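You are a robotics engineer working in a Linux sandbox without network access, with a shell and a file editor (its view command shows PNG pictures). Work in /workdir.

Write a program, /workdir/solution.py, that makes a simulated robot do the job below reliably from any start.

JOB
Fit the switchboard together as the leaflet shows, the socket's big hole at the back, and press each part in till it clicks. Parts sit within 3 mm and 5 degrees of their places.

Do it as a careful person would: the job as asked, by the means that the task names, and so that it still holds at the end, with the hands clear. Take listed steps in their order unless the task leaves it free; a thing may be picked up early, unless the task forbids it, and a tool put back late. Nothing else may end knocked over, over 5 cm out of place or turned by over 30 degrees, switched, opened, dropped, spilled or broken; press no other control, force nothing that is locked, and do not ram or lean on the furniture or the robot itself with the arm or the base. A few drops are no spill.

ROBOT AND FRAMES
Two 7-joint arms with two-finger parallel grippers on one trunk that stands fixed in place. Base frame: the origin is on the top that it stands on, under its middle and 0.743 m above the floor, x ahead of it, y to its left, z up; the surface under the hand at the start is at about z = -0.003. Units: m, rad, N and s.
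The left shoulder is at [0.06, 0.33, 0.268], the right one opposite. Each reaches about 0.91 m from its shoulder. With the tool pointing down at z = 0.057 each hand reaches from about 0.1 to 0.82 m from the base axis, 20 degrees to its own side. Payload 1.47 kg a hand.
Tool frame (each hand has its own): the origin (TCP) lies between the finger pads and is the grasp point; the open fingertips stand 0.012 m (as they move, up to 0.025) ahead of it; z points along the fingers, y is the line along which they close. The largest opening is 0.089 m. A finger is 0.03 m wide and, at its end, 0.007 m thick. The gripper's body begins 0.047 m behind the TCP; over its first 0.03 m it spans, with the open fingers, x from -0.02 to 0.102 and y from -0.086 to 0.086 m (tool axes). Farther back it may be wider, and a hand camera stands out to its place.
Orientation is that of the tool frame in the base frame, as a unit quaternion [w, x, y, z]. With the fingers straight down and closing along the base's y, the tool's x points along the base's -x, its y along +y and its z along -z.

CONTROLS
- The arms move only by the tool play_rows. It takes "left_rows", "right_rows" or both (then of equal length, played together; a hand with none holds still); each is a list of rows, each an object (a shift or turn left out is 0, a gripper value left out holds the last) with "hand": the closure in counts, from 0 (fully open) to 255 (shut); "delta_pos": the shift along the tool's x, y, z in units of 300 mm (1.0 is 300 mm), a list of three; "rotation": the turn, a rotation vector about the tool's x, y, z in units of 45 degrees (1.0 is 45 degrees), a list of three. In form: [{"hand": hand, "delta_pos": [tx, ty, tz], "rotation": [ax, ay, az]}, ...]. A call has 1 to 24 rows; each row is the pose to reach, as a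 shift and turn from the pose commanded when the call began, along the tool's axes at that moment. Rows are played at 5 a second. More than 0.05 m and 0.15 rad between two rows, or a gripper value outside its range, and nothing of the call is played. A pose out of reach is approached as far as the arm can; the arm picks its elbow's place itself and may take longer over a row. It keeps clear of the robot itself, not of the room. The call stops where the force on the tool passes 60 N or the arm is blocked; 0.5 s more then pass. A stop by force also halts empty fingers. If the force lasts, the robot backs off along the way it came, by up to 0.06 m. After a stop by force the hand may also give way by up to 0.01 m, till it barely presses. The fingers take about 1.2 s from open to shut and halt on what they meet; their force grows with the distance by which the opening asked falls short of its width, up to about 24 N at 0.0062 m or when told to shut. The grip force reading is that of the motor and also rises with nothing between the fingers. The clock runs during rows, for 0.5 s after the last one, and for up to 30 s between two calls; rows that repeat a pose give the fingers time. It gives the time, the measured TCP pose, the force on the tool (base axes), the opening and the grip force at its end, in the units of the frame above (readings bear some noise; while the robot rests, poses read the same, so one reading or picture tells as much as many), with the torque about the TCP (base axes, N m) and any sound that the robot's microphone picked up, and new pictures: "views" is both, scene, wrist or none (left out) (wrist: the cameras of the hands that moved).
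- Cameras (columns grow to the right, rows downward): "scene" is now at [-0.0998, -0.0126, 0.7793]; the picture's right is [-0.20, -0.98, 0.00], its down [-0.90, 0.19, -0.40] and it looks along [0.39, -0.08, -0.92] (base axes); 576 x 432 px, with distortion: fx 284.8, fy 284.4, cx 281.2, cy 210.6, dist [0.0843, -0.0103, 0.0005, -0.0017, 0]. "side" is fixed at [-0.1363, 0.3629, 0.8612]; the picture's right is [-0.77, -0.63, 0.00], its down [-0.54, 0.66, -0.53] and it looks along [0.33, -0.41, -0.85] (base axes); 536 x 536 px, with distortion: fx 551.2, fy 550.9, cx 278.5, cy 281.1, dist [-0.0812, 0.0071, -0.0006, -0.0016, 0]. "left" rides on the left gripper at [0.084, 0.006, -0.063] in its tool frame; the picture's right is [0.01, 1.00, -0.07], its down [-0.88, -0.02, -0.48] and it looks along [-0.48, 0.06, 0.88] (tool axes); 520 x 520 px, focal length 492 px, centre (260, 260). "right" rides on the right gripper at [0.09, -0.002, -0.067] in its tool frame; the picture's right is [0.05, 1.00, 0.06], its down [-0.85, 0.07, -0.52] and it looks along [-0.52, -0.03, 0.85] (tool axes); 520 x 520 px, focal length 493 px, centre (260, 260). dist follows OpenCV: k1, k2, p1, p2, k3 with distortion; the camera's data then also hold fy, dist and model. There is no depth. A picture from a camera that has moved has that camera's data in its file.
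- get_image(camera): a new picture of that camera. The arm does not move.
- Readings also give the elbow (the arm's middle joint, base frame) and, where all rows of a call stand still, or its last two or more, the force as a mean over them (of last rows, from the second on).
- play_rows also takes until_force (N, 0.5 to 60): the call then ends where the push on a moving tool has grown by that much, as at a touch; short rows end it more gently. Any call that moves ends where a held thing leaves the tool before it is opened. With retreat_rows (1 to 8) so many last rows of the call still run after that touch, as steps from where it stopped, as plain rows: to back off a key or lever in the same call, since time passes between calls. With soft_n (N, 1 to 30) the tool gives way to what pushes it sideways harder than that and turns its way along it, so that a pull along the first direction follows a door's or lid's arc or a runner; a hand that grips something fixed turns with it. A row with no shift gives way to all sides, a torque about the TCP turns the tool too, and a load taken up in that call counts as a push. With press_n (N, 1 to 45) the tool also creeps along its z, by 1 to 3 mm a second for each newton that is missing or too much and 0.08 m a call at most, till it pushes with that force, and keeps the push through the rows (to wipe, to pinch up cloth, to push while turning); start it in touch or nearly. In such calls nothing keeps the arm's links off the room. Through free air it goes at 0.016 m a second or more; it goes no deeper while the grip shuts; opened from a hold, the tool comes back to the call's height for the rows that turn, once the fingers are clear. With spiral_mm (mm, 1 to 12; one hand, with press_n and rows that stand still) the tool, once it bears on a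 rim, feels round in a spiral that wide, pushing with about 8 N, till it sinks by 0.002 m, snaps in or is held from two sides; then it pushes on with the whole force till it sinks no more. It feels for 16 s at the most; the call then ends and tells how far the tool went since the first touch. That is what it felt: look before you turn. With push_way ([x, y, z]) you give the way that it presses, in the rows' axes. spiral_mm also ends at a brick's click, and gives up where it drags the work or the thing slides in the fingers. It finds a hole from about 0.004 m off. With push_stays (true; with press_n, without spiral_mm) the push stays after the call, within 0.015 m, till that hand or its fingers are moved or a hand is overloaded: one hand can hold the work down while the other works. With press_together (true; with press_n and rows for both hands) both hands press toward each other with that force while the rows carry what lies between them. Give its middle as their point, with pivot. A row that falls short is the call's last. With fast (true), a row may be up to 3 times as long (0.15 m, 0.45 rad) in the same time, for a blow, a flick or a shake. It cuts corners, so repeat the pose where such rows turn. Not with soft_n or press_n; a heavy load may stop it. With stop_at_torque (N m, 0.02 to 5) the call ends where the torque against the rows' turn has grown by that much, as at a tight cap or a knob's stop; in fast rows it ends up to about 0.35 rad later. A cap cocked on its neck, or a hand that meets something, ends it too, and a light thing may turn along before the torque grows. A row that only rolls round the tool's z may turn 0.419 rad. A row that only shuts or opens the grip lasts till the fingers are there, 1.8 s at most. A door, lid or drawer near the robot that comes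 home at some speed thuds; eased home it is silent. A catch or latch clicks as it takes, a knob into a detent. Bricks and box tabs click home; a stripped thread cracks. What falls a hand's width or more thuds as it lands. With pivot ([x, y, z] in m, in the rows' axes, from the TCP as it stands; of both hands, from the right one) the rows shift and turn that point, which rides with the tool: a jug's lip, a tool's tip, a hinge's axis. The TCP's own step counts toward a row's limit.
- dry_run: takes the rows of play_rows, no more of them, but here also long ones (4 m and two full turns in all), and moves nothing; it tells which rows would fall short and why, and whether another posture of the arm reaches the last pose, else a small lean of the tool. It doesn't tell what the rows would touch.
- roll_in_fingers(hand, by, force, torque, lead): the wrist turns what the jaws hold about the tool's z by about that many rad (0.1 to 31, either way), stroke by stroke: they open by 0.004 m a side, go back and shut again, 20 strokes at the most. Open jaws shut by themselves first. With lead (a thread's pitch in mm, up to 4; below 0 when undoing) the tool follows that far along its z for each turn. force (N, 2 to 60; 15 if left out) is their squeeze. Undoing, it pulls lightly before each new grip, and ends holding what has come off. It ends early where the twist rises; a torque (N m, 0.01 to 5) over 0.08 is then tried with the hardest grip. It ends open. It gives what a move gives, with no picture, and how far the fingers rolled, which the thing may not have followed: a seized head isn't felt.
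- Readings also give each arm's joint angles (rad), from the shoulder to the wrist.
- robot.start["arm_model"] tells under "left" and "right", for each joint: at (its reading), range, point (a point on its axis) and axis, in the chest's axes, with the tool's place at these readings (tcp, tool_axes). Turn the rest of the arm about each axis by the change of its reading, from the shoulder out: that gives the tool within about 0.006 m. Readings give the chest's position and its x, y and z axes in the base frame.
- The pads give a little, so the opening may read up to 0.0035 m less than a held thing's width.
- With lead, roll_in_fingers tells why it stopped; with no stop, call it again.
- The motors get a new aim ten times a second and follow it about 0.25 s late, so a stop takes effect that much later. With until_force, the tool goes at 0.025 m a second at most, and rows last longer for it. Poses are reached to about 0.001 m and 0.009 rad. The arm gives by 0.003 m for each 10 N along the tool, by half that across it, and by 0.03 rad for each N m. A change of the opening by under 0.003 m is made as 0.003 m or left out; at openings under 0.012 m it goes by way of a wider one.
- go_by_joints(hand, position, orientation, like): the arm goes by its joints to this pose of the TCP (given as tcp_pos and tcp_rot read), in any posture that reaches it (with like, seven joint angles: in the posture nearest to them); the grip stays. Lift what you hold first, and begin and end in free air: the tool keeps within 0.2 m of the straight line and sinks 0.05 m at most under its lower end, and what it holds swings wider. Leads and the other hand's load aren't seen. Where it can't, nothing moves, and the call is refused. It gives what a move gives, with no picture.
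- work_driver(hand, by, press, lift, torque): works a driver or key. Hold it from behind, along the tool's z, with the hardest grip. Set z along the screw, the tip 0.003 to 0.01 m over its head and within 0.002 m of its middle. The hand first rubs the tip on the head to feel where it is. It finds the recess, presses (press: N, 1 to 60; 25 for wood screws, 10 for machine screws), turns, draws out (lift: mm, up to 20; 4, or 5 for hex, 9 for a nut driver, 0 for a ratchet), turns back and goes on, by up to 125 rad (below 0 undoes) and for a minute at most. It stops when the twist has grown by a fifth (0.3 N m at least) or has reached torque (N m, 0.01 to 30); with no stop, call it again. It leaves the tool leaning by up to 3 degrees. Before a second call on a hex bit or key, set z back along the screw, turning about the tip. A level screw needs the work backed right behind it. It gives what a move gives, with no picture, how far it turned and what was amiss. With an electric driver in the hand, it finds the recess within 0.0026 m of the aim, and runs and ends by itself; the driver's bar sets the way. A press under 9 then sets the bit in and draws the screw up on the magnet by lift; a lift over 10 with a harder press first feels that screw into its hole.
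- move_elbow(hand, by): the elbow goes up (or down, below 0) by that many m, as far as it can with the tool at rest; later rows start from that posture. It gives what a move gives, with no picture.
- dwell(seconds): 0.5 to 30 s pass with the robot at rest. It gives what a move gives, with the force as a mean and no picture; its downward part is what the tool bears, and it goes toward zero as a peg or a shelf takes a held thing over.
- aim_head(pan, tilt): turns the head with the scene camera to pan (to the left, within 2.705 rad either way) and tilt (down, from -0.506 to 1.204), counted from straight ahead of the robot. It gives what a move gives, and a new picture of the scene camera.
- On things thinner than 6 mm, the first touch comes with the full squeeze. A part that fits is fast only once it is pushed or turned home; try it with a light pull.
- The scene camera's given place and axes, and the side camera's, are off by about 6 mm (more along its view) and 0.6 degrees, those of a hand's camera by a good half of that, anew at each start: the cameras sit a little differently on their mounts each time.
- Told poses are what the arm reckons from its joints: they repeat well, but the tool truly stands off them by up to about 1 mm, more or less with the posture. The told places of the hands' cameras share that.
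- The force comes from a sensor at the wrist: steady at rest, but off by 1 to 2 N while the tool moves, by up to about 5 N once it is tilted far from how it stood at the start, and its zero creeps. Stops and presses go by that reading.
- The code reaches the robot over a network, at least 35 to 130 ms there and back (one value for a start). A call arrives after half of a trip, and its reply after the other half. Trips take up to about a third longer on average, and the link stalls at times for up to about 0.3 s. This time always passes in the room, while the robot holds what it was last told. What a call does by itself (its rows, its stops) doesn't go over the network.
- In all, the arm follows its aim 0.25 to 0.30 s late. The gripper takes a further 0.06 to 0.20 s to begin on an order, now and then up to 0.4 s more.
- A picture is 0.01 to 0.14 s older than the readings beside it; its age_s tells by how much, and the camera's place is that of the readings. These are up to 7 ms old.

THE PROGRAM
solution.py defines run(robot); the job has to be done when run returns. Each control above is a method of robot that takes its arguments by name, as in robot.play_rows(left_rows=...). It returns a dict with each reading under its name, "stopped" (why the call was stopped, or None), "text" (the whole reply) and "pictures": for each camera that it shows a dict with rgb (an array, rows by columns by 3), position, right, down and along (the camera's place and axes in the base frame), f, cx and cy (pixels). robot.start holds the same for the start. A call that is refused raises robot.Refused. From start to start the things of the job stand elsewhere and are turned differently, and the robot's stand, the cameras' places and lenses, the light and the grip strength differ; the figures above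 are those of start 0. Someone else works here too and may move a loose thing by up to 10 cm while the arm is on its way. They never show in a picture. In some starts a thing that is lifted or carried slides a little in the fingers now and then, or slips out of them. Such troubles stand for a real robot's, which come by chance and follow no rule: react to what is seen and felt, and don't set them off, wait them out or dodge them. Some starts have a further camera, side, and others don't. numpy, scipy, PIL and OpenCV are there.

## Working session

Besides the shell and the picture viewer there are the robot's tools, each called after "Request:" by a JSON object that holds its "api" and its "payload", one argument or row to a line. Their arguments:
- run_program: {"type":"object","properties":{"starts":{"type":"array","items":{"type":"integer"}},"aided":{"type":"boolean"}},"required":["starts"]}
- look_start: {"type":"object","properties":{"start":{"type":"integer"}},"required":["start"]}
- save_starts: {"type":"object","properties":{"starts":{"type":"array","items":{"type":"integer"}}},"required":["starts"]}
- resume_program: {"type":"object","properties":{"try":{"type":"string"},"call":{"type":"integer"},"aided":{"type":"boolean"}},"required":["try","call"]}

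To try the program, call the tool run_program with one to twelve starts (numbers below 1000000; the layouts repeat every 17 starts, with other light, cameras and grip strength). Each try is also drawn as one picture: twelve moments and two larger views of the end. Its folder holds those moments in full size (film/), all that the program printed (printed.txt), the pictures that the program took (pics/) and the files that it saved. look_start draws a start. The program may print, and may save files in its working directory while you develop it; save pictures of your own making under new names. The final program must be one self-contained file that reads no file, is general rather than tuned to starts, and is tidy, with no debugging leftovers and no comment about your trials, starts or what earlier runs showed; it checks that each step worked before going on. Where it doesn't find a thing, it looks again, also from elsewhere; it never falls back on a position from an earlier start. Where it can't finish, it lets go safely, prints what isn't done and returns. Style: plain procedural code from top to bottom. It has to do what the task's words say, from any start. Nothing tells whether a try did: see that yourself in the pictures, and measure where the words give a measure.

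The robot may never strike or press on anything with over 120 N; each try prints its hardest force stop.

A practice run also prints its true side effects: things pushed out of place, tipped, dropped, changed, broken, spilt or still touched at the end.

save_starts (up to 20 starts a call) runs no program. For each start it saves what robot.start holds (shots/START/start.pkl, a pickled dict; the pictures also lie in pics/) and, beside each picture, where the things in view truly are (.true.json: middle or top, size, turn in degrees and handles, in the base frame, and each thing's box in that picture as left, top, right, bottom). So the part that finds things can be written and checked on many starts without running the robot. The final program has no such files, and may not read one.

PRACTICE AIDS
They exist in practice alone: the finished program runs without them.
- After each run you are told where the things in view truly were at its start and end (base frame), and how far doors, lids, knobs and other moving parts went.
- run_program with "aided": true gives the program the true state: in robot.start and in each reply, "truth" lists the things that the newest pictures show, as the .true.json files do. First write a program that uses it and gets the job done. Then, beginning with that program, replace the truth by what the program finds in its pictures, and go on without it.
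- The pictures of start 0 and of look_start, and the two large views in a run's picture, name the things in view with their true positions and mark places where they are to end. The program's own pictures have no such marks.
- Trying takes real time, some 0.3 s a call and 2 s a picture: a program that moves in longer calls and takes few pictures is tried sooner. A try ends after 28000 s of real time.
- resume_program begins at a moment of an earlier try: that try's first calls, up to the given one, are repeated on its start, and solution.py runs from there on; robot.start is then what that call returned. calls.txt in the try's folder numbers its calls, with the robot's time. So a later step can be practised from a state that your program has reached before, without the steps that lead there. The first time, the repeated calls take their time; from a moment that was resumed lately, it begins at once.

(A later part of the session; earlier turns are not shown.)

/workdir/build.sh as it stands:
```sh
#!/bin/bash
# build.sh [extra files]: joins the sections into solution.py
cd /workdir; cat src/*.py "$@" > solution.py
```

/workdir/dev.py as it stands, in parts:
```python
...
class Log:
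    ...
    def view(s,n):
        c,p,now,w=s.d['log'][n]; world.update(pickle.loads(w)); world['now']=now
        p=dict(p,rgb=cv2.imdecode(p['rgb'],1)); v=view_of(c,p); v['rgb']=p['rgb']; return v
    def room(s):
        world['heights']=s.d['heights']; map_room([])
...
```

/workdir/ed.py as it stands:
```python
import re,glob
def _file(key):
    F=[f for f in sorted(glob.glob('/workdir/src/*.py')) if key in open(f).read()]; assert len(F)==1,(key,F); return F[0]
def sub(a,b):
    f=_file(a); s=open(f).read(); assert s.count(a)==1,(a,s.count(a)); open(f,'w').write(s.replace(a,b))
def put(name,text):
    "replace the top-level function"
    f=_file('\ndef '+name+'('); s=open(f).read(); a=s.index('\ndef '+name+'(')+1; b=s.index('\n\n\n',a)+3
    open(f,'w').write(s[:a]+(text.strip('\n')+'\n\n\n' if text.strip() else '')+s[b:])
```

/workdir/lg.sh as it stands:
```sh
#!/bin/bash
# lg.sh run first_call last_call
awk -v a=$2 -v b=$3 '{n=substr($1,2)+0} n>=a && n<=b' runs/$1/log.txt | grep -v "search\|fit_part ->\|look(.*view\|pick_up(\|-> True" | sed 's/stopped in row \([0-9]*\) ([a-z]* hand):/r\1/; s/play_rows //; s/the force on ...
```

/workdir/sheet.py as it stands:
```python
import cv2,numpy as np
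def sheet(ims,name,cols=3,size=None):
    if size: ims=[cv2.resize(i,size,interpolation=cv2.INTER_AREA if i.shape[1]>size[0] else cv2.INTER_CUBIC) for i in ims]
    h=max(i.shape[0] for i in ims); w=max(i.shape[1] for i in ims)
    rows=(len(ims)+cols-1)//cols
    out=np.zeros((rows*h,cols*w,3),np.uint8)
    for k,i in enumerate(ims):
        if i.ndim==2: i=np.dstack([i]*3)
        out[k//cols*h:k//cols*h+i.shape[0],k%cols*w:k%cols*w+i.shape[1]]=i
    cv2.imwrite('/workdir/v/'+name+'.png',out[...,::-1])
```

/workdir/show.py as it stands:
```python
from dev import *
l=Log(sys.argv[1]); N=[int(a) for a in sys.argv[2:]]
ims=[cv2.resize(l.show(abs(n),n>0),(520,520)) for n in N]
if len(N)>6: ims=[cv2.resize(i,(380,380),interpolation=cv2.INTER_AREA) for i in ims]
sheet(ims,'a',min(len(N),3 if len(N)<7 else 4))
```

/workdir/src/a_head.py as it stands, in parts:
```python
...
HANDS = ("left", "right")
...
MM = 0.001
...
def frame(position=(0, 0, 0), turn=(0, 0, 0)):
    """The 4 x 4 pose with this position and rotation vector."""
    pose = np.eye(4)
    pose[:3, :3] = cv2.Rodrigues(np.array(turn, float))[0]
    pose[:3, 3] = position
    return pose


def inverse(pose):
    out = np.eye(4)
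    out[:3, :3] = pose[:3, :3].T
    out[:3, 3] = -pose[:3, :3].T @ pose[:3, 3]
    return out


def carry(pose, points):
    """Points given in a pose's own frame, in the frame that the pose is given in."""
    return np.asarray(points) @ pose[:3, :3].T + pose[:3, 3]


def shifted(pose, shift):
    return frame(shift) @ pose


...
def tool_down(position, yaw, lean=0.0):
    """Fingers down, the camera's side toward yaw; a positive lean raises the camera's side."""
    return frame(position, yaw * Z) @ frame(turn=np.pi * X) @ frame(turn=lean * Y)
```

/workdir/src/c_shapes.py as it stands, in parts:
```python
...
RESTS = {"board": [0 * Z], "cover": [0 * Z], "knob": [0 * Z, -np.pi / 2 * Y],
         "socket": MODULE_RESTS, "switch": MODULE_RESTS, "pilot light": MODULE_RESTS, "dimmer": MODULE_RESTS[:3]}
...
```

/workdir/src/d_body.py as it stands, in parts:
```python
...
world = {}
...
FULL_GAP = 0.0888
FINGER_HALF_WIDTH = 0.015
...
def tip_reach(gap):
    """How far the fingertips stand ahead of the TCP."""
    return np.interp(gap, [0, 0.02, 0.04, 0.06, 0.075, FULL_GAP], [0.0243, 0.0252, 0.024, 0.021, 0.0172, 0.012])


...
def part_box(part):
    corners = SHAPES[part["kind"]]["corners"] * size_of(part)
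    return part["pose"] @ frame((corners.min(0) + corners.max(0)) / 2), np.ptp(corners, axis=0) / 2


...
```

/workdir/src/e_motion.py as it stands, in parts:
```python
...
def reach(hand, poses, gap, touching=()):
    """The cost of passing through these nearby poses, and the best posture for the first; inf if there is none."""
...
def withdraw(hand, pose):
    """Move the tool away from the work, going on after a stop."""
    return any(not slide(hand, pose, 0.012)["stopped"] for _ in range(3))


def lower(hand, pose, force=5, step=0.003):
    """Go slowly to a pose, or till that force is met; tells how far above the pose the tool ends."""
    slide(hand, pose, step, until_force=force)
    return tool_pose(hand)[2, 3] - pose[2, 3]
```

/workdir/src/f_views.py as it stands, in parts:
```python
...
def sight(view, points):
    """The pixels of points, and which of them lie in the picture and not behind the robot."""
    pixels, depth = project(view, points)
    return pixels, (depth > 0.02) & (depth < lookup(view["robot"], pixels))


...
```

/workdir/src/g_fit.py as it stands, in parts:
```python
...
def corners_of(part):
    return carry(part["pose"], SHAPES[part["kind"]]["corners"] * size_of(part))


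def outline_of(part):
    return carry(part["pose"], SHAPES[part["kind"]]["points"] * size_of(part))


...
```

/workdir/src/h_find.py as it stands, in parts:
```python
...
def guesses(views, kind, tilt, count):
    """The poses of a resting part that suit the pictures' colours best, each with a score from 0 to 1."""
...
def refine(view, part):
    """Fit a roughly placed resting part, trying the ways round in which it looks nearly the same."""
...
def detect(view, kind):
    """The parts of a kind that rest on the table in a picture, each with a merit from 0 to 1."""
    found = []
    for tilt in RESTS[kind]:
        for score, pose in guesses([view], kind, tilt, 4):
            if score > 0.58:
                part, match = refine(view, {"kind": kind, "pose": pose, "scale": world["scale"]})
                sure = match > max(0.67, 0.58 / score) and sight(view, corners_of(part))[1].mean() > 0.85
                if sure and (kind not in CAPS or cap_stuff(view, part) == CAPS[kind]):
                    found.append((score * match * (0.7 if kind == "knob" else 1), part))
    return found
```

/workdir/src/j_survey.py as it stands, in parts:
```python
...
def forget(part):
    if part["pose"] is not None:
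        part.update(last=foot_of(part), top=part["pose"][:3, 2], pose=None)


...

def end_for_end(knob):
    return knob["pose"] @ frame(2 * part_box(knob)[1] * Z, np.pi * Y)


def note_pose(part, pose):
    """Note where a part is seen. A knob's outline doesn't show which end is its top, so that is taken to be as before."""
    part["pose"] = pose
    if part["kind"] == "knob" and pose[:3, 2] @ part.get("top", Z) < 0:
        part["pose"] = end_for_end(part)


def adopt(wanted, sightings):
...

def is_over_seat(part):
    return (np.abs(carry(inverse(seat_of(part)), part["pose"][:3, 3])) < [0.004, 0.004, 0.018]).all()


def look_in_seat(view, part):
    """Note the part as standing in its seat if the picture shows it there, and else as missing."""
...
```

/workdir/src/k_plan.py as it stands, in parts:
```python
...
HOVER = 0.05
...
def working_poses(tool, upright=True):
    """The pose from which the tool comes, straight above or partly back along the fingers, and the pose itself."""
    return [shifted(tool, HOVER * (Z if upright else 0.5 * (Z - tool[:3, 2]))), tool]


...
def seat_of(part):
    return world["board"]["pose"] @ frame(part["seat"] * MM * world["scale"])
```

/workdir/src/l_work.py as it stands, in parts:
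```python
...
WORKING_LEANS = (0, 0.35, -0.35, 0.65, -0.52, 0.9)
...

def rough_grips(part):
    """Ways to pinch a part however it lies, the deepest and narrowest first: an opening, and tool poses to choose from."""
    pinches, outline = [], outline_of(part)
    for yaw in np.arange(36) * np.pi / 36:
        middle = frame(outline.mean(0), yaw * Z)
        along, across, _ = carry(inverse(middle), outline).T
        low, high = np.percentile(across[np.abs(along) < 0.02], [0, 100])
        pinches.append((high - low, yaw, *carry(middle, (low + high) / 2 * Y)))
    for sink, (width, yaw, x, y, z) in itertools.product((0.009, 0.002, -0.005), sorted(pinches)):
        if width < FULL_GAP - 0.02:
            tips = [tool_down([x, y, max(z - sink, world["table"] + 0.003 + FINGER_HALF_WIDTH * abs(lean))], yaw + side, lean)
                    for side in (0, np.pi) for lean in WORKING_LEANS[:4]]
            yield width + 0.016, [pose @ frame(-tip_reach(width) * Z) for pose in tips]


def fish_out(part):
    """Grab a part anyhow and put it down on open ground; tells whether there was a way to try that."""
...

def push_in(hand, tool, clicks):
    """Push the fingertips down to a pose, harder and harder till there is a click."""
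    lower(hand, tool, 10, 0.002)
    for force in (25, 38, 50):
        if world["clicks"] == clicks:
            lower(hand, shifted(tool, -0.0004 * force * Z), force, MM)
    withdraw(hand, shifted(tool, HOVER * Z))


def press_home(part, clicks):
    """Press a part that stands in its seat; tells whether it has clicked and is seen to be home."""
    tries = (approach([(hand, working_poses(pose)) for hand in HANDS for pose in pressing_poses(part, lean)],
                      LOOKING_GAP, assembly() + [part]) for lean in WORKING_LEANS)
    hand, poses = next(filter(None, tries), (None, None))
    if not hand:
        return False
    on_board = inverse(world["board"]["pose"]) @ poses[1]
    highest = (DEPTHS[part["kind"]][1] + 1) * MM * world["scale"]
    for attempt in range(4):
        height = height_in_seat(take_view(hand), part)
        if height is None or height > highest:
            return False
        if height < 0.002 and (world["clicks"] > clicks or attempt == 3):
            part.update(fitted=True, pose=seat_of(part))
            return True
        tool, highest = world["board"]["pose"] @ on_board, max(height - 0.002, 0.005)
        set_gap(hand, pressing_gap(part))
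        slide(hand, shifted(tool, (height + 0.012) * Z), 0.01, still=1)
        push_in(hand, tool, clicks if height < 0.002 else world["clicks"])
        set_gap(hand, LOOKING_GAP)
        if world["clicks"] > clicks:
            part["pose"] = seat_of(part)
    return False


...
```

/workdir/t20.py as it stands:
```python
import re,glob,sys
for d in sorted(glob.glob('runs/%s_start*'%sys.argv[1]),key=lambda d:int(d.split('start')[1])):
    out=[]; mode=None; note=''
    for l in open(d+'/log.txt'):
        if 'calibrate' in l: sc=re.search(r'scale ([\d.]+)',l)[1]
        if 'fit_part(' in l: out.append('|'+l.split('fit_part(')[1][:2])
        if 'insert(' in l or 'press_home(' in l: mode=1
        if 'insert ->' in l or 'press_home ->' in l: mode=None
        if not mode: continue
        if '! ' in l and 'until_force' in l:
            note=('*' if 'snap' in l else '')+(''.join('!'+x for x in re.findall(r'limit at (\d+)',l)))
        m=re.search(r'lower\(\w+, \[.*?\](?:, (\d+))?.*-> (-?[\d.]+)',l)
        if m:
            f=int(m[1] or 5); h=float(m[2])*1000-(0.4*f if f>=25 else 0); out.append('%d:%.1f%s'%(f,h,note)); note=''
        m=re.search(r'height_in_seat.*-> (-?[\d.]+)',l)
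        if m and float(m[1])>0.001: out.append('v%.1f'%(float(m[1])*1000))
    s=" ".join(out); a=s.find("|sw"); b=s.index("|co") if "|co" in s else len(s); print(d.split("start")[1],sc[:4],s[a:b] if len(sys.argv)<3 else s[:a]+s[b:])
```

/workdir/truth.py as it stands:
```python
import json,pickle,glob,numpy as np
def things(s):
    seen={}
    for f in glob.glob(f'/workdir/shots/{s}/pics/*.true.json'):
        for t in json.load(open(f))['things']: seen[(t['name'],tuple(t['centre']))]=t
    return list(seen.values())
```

View /workdir/v/a.png

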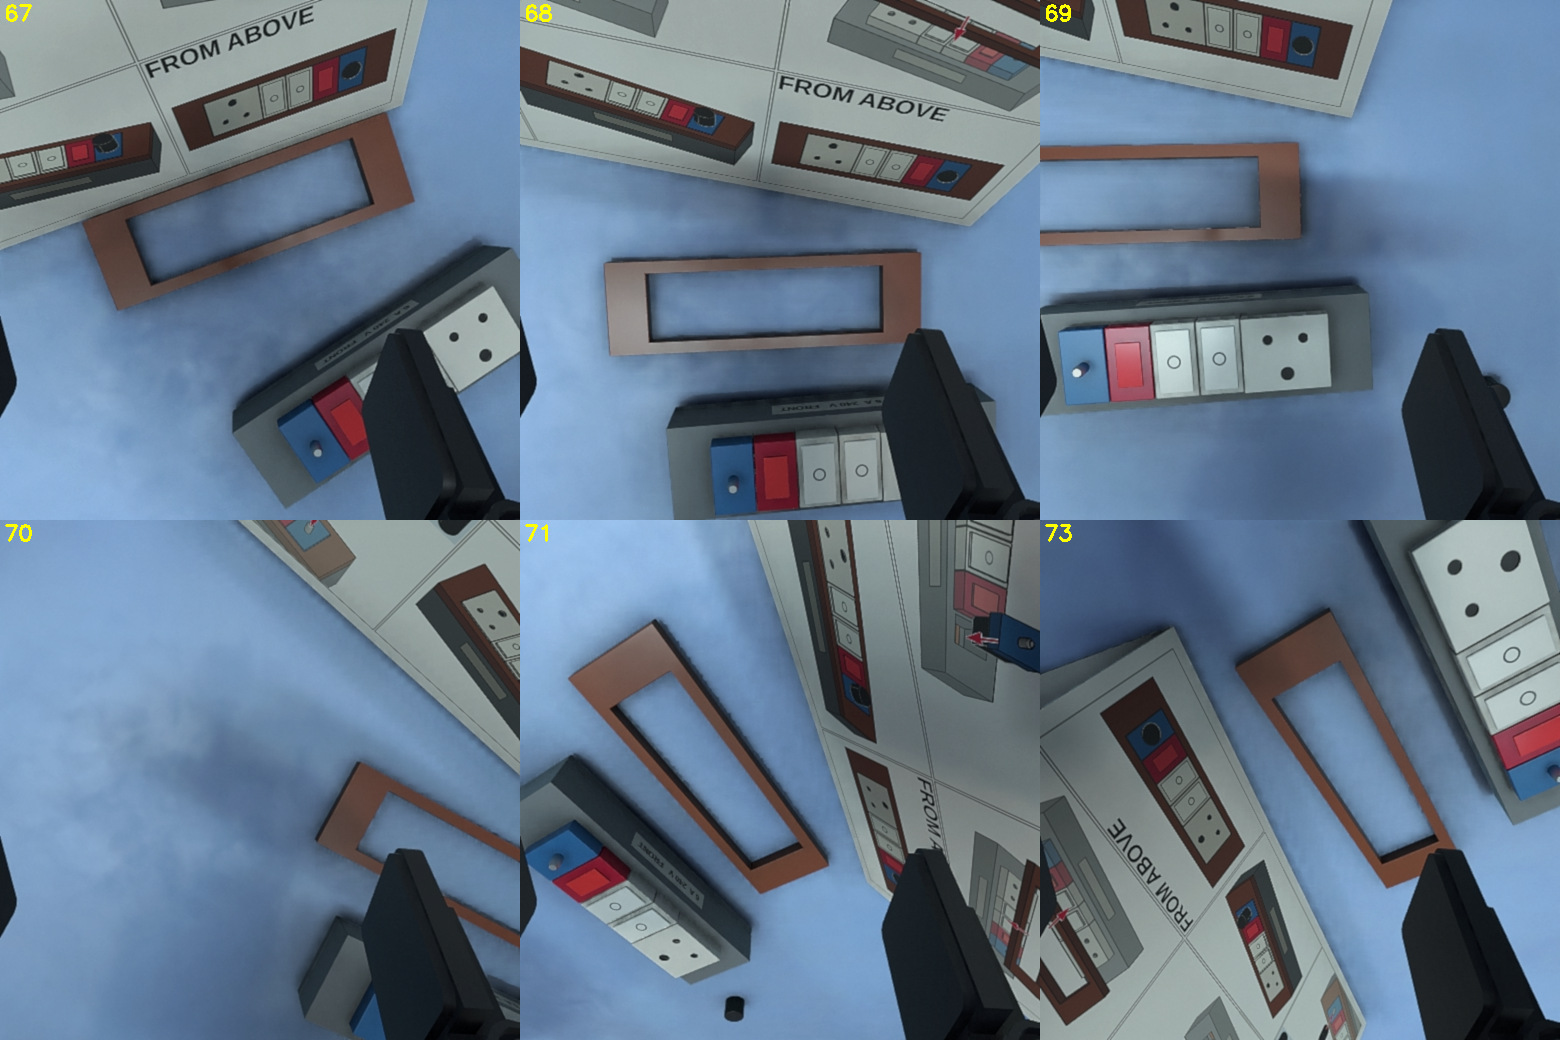

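```bash
cd /workdir && export OMP_NUM_THREADS=1 && cat > t34.py <<'EOF'
from dev import *
G=Log('023_start9')
for n in (67,68,71,73):
    v=G.view(n)
    for score,pose in guesses([v],'cover',RESTS['cover'][0],2):
        part,m=refine(v,dict(kind='cover',pose=pose,scale=world['scale']))
        print(n,round(score,2),round(m,2),pose[:3,3],part['pose'][:3,3],sight(v,corners_of(part))[1].mean(),len(corners_of(part)),sight(v,outline_of(part))[1].mean())
EOF
python t34.py; cat src/c_shapes.py | sed -n 40,110p; grep -n "def corners_of" -A12 src/*.py
```

```text
67 0.97 0.89 [ 0.5278 -0.2949 -0.0061] [ 0.5277 -0.2963 -0.0061] 1.0 8 1.0
67 0.69 0.05 [ 0.4661 -0.1428 -0.0061] [ 0.4702 -0.1449 -0.0061] 0.5 8 0.7866666666666666
68 0.89 0.81 [ 0.4908 -0.2826 -0.0061] [ 0.4881 -0.2837 -0.0061] 0.75 8 0.9633333333333334
68 0.65 0.21 [ 0.5278 -0.4552 -0.0061] [ 0.5335 -0.4571 -0.0061] 0.5 8 0.52
71 0.93 0.96 [ 0.4908 -0.2826 -0.0061] [ 0.4879 -0.2831 -0.0061] 1.0 8 1.0
71 0.69 0.19 [ 0.5278 -0.4552 -0.0061] [ 0.5303 -0.4565 -0.0061] 0.75 8 0.6933333333333334
73 0.93 0.92 [ 0.4867 -0.2826 -0.0061] [ 0.4878 -0.2842 -0.0061] 0.75 8 0.9233333333333333
73 0.69 0.16 [ 0.5278 -0.4511 -0.0061] [ 0.5301 -0.4564 -0.0061] 0.5 8 0.5
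            count = max(1, round(np.linalg.norm(b - a) / step))
            rows += [(a + (b - a) * (k + 0.5) / count, unit(b - a), first, second, faint) for k in range(count)]
    shape = dict(zip(("points", "tangents", "first", "second", "faint"), map(np.array, zip(*rows))))
    shape["solids"] = solids
    shape["corners"] = np.vstack([s["corners"] for s in solids if s["stuff"] != "hole"])
    return shape


def passage(solid, starts, ends):
    """Where each line enters and leaves a solid, as shares of the way from its start to its end."""
    room = solid["offsets"] - starts @ solid["normals"].T
    rate = (ends - starts) @ solid["normals"].T
    rate = np.where(np.abs(rate) < 1e-12, 1e-12, rate)
    share = room / rate
    return np.where(rate < 0, share, 0).max(1).clip(0, None), np.where(rate > 0, share, 1).min(1).clip(None, 1)


def hidden(solids, points, eye):
    """Which points the solids hide from the eye."""
    share = np.zeros(len(points))
    for solid in solids:
        enter, leave = passage(solid, points, eye)
        share += (leave - enter).clip(0, None) * (-1 if solid["stuff"] == "hole" else 1)
    return share * np.linalg.norm(eye - points, axis=1) > 0.2 * MM


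# The parts in mm at their nominal size, each standing on its origin. The board's x runs from the
# wide bay to the dimmer's, so its y points away from the label FRONT, to where the big hole belongs.

PITCH, BOARD_TOP, BAY_FLOOR, CAP_FOOT, CAP_TOP = 23.5, 32.0, 9.7, 20.0, 30.0
BAYS = PITCH * np.array([-2, -0.5, 0.5, 1.5, 2.5])
SOCKET_HOLES = [(3.6, 0.0, 11.0), (2.6, -9.5, -8.0), (2.6, 9.5, -8.0)]


def module(width, stuff, fittings):
    body = width - 4.3
    rings = [oblong(body - 3, 31.1, 0), oblong(body, 34.1, 3.1), oblong(body, 34.1, CAP_FOOT)]
    return shape_of([block(width, 40, CAP_FOOT, CAP_TOP, stuff), loft(rings, "dark")] + fittings)


SHAPES = {
    "board": shape_of([block(190, 56, 0, BOARD_TOP, "grey")]
                      + [block(width, 35.1, BAY_FLOOR, BOARD_TOP, "hole", x)
                         for x, width in zip(BAYS, [43.2] + [19.7] * 4)]
                      + [block(140, 4.2, BAY_FLOOR - 1, BAY_FLOOR + 0.05, "copper", y=y) for y in (-9, 9)], 3 * MM),
    "socket": module(46.4, "white", [drum([(r, CAP_TOP - 1), (r, CAP_TOP + 0.05)], "dark", x, y)
                                     for r, x, y in SOCKET_HOLES]),
    "switch": module(22.7, "white", [block(17.1, 33.4, CAP_TOP, 32, "white")]),
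    "pilot light": module(22.7, "red", [block(13.9, 24.3, CAP_TOP, 31.5, "red")]),
    "dimmer": module(22.7, "blue", [drum([(3, CAP_TOP), (3, 37.3), (2, 38.5)], "steel")]),
    "cover": shape_of([block(190, 56, 0, 9, "brown"), block(142.6, 41.9, 0, 9, "hole")], 3 * MM),
    "knob": shape_of([drum([(9, 0), (9, 15)], "dark")]),
    "leaflet": shape_of([loft([oblong(420, 192.6, 0), oblong(420, 1, 265.4, y=45)], "paper")], 8 * MM),
}

CAPS = {"socket": "white", "switch": "white", "pilot light": "red", "dimmer": "blue"}

# The tilts at which each part can rest on the table: upright, on its side, on its end, upside down.
MODULE_RESTS = [0 * Z, -1.444 * Y, 1.398 * X, np.pi * X]
RESTS = {"board": [0 * Z], "cover": [0 * Z], "knob": [0 * Z, -np.pi / 2 * Y],
         "socket": MODULE_RESTS, "switch": MODULE_RESTS, "pilot light": MODULE_RESTS, "dimmer": MODULE_RESTS[:3]}

# The leaflet's steps: each part with its seat in the board's frame.
STEPS = [(kind, np.array([x, 0, BOARD_TOP - CAP_FOOT]))
         for kind, x in zip(("socket", "switch", "switch", "pilot light", "dimmer"), BAYS)]
STEPS += [("cover", BOARD_TOP * Z), ("knob", np.array([BAYS[-1], 0, BOARD_TOP + CAP_TOP - CAP_FOOT]))]


src/g_fit.py:3:def corners_of(part):
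src/g_fit.py-4-    return carry(part["pose"], SHAPES[part["kind"]]["corners"] * size_of(part))
src/g_fit.py-5-
src/g_fit.py-6-
src/g_fit.py-7-def outline_of(part):
src/g_fit.py-8-    return carry(part["pose"], SHAPES[part["kind"]]["points"] * size_of(part))
src/g_fit.py-9-
src/g_fit.py-10-
src/g_fit.py-11-def foot_of(part):
src/g_fit.py-12-    corners = corners_of(part)
src/g_fit.py-13-    return np.r_[part_box(part)[0][:2, 3], corners[:, 2].min()]
src/g_fit.py-14-
src/g_fit.py-15-
```

```bash
cd /workdir && for r in 015 016 017 020 021 022 023; do python t20.py $r 2>/dev/null; python t20.py $r x 2>/dev/null; done | tr ' ' '\n' | grep -E "^(25|38|50):" | sed 's/^[0-9]*://; s/[*!].*//' | sort -n | head -24 | tr '\n' ' '
```

```text
-15.5 -15.4 -11.9 -11.8 -11.7 -11.7 -11.6 -11.5 -11.5 -11.4 -11.4 -11.3 -10.6 -10.0 -10.0 -9.6 -7.4 -2.9 -2.9 -2.6 -2.3 -2.1 -1.7 -1.7 
```

```bash
cd /workdir && for r in 015 016 017 020 021 022 023; do (python t20.py $r; python t20.py $r x) 2>/dev/null | awk -v r=$r '{n=split($0,a,"|"); for(i=2;i<=n;i++) if (a[i] ~ /:-([7-9]|1[0-9])\./) print r, $1, substr(a[i],1,170)}'; done
cat > e8.py <<'EOF'
from ed import *
sub("sight(view, corners_of(part))[1].mean() > 0.85","sight(view, outline_of(part))[1].mean() > 0.88")
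put('note_pose','''
def note_pose(part, pose):
    """Note where a part is seen. Where its outline doesn't show which side is its top, that is taken to be as before."""
    part["pose"] = pose
    if part["kind"] in ("cover", "knob") and pose[:3, 2] @ part.get("top", Z) < 0:
        part["pose"] = end_for_end(part)
''')
put('end_for_end','''
def end_for_end(part):
    return part["pose"] @ frame(2 * part_box(part)[1] * Z, np.pi * Y)
''')
put('is_over_seat','''
def is_over_seat(part):
    off = carry(inverse(seat_of(part)), part["pose"][:3, 3])
    return (off > -0.004).all() and (off < [0.004, 0.004, 0.018]).all()
''')
put('push_in','''
def push_in(hand, tool, clicks):
    """Push the fingertips down to a pose, harder and harder till there is a click; tells whether they met anything."""
    lower(hand, tool, 10, 0.002)
    met = True
    for force in (25, 38, 50):
        if met and world["clicks"] == clicks:
            give = 0.0004 * force
            met = lower(hand, shifted(tool, -give * Z), force, MM) > give - 0.006
    withdraw(hand, shifted(tool, HOVER * Z))
    return met
''')
sub('''        push_in(hand, tool, clicks if height < 0.002 else world["clicks"])
''','''        if not push_in(hand, tool, clicks if height < 0.002 else world["clicks"]):
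            forget(part)
            return False
''')
put('rough_grips','''
def rough_grips(part):
    """Ways to pinch a part however it lies, the deepest and narrowest first: an opening, and tool poses to choose from."""
    pinches, outline = [], outline_of(part)
    for yaw in np.arange(36) * np.pi / 36:
        middle = frame(outline.mean(0), yaw * Z)
        along, across, _ = carry(inverse(middle), outline).T
        low, high = np.percentile(across[np.abs(along) < 0.02], [0, 100])
        if high - low < FULL_GAP - 0.02:
            pinches.append((high - low, yaw, *carry(middle, (low + high) / 2 * Y)))
    for sink, asides, pinch in itertools.product((0.009, 0.002, -0.005), ([0], [-0.012, 0.012]), sorted(pinches)):
        width, yaw, x, y, z = pinch
        tips = [tool_down([x, y, max(z - sink, world["table"] + 0.003 + FINGER_HALF_WIDTH * abs(lean))], yaw + side, lean)
                for side in (0, np.pi) for lean in WORKING_LEANS[:4]]
        yield width + 0.016, [pose @ frame([aside, 0, -tip_reach(width)]) for pose in tips for aside in asides]
''')
EOF
python e8.py; export OMP_NUM_THREADS=1; cat > t35.py <<'EOF'
from dev import *
G=Log('023_start9'); v=G.view(90); G.room(); part=world['parts'][-1]
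print(part['pose'][:3,3])
t=time.time(); n=0
for k,(gap,tools) in enumerate(rough_grips(part)):
    c=[(reach(h,working_poses(T,False),gap,[part])[0],h,T) for h in HANDS for T in tools]; b=min(c,key=lambda o:o[0])
    if b[0]<np.inf:
        print(k,round(gap,3),round(b[0],2),b[1],b[2][:3,3],b[2][:3,0]); n+=1
        if n>3: break
print(time.time()-t)
EOF
python t35.py
```

```text
021 11 sw 10:-0.9 25:-10.6 38:-11.8 50:-11.9 10:-0.4 25:-10.0 38:-11.7 50:-11.6 5:9.4 v9.1 10:0.7* v1.4 
022 6 kn 5:4.6 5:6.7 5:6.8 5:6.9 10:-0.2 25:-1.3 38:-1.6 50:-0.6!61 10:-0.9 25:-1.2 38:-1.4 50:-1.1!61 5:6.7 5:7.3 5:6.8 10:-0.0 25:-1.3 38:-1.6 50:-0.9!63 10:-0.8 25:-1.1 38:-
023 14 sw 10:16.0 25:16.0 38:-11.4 50:-11.5 10:0.4 25:-10.0 38:-11.3 50:-11.4 10:0.2 25:-9.6 38:-11.5 50:-11.7 
023 9 co 5:-0.1 10:-0.1 25:-2.3 38:-0.9 50:-7.4 10:0.0 25:0.3 38:-0.7 50:0.7!61 10:-0.1 25:-0.4 38:-0.4 50:-1.6 
[ 0.378  -0.2334  0.0035]
41 0.036 0.1 right [ 0.3735 -0.2059  0.0217] [-0.1631  0.9251 -0.3429]
43 0.036 0.14 right [ 0.3748 -0.2008  0.0195] [ 0.0694 -0.7931  0.6052]
44 0.037 0.17 right [ 0.3718 -0.2063  0.0217] [-0.2431  0.9074 -0.3429]
46 0.037 0.21 right [ 0.3769 -0.2007  0.0194] [-0.     -0.7961  0.6052]
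1.1043813228607178
```

```bash
cd /workdir && export OMP_NUM_THREADS=1 && ./lg.sh 023_start9 473 530 120 | grep -v "find_board\|look_in_seat ->"; python show.py 023_start9 -76 -77 -78 -79 -81 -82 -83 -84 -85
```

```text
[473 875] ! go_by_joints {} stopped (right hand): the held thing left the tool [0.3307, -0.1003, 0.0688] [-0.6, 0.1, 0.3
[473 875] carry_over(right, [12], False) -> None
[479 883] adopt cov:[ 0.328 -0.094]/0.85/0
[479 883] next_move(cover, [ 0.3986 -0.3344 0.0282]) -> move(right n1 w60 lean 0/0 to [ 0.399 -0.334])
[483 891] track v77 cover 1 m0.83 mm [ 0.9 -0.5 -0.2] deg [ 0. 0. -0.1] 
[485 896] lower(right, [ 0.3281 -0.0931 0.0168]) -> 0.0001
[489 904] TOSS cover
[496 912] track v78 board 6 m0.88 mm [-0. -0. 0.] deg [0. 0. 0.] 
[496 912] look_in_seat(view78, cover)
[499 918] adopt cov:[ 0.492 -0.327]/0.88/0
[499 918] next_move(cover, [ 0.3981 -0.3345 0.0285]) -> move(right n1 w60 lean 0/0 to [ 0.398 -0.335])
[503 922] track v80 cover 1 m0.85 mm [-0.4 -0.2 -0.3] deg [0. 0. 0.] 
[505 927] lower(right, [ 0.4927 -0.3278 0.0167]) -> -0.0003
[507 930] insert(right, [ 0.3981 -0.3345 0.0285])
[511 936] track v81 cover 1 m0.91 mm [-0.8 -0.9 0.3] deg [0.3 0.2 0.1] 
[511 936] track v81 board 6 m0.82 mm [ 0.8 0.7 -0.1] deg [ 0. 0. -0.2] 
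[513 943] lower(right, [ 0.3989 -0.3336 0.0515]) -> -0.0001
[513 943] feel_in(right, [ 0.3989 -0.3336 0.0515], cover) -> -0.0001
[515 946] press_home(cover, 5)
[519 949] track v82 board 6 m0.85 mm [0.1 0.1 0. ] deg [ 0. 0. -0.] 
[519 949] track v82 cover 1 m0.93 mm [-0.4 -0.1 -0.1] deg [ 0.3 -0.3 -0.1] 
[519 949] height_in_seat(view82, cover) -> -0.0002
[522 955] lower(right, [ 0.399 -0.3338 0.0606], 10, 0.0020) -> -0.0001
[523 959] lower(right, [ 0.399 -0.3338 0.0506], 25, 0.0010) -> 0.0077
[524 962] lower(right, [ 0.399 -0.3338 0.0454], 38, 0.0010) -> 0.0143
[525 964] ! {'uf': 50} r8 the held thing left [0.4109, -0.3325, 0.0532] [3.9, 3.2, 20.7] 0.0563 the tool; the commanded 
[525 964] lower(right, [ 0.399 -0.3338 0.0406], 50, 0.0010) -> 0.0126
[526 966] push_in(right, [ 0.399 -0.3338 0.0606], 5) -> None
[529 968] track v83 board 6 m0.82 mm [-1.6 -0.6 -0.2] deg [ 0. 0. -0.4] 
[529 968] track v83 cover 1 m0.92 mm [-0.9 1.9 -0.4] deg [-0.1 -0.2 -0.1] 
[529 968] height_in_seat(view83, cover) -> -0.0004
```

View /workdir/v/a.png

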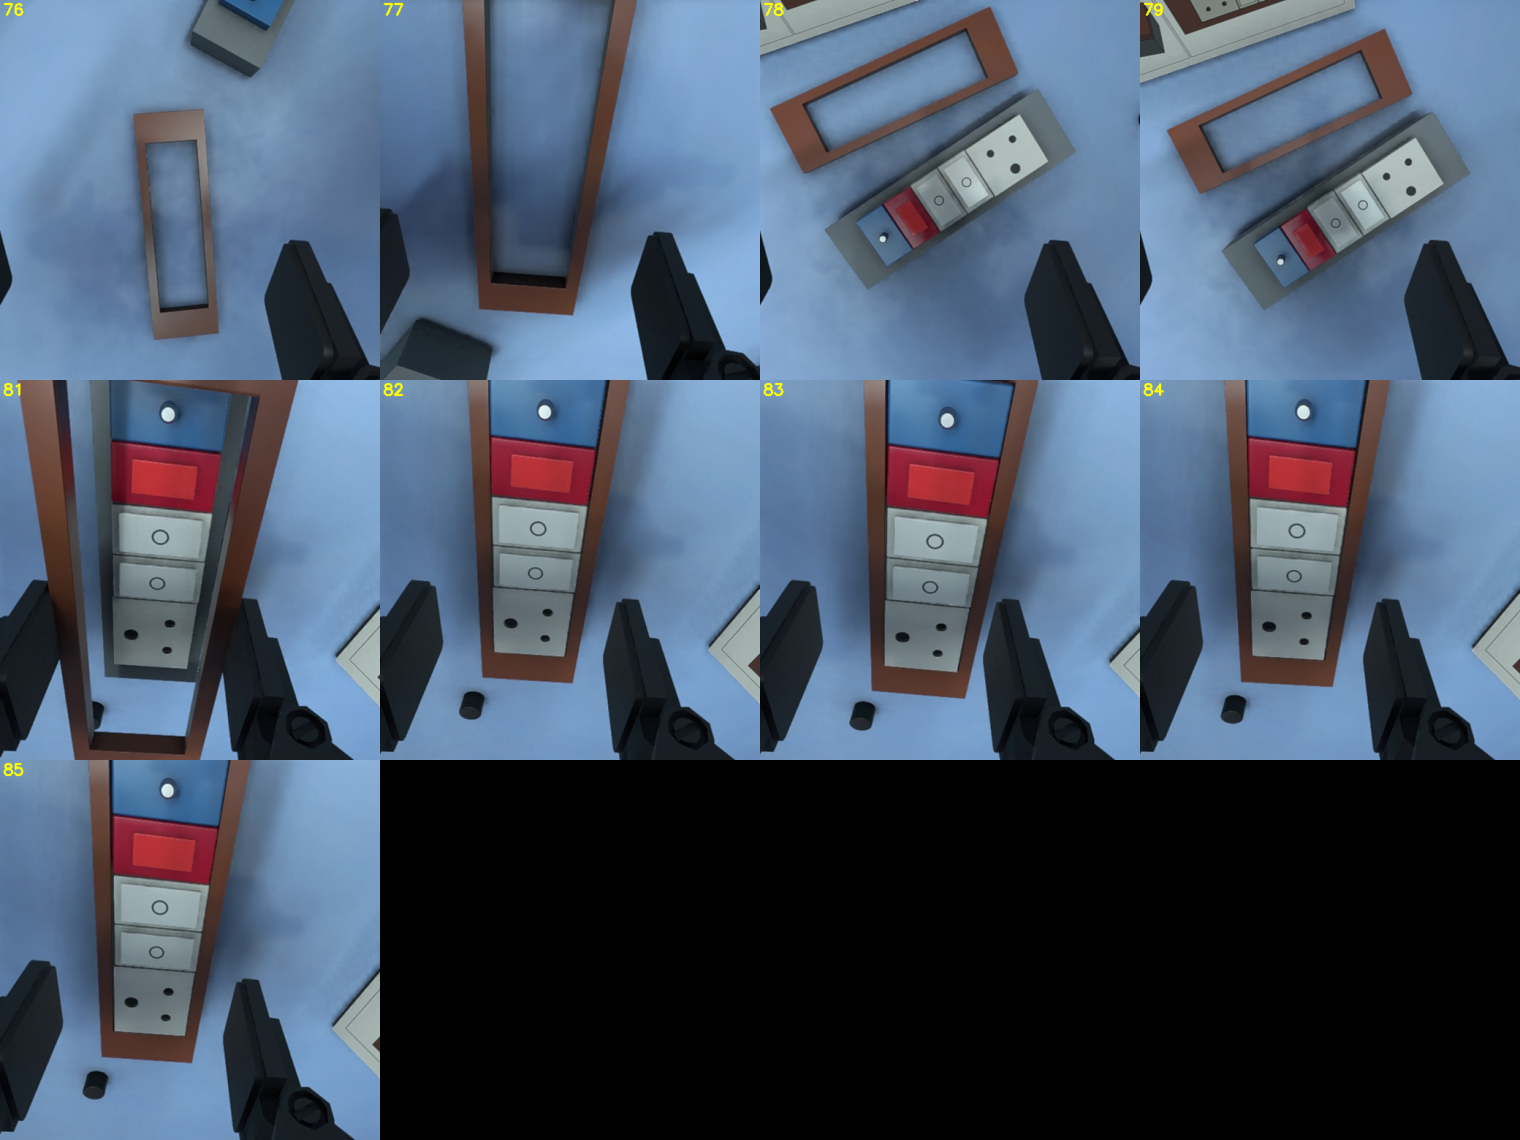

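```bash
cd /workdir && ./build.sh dbg.py && python -c "import solution" && rm -rf src_bak3 && cp -r src src_bak3 && du -sh runs && df -h . | tail -1
```

```text
2.7G	runs
/dev/vda        252G  4.4G   77G   6% /
```

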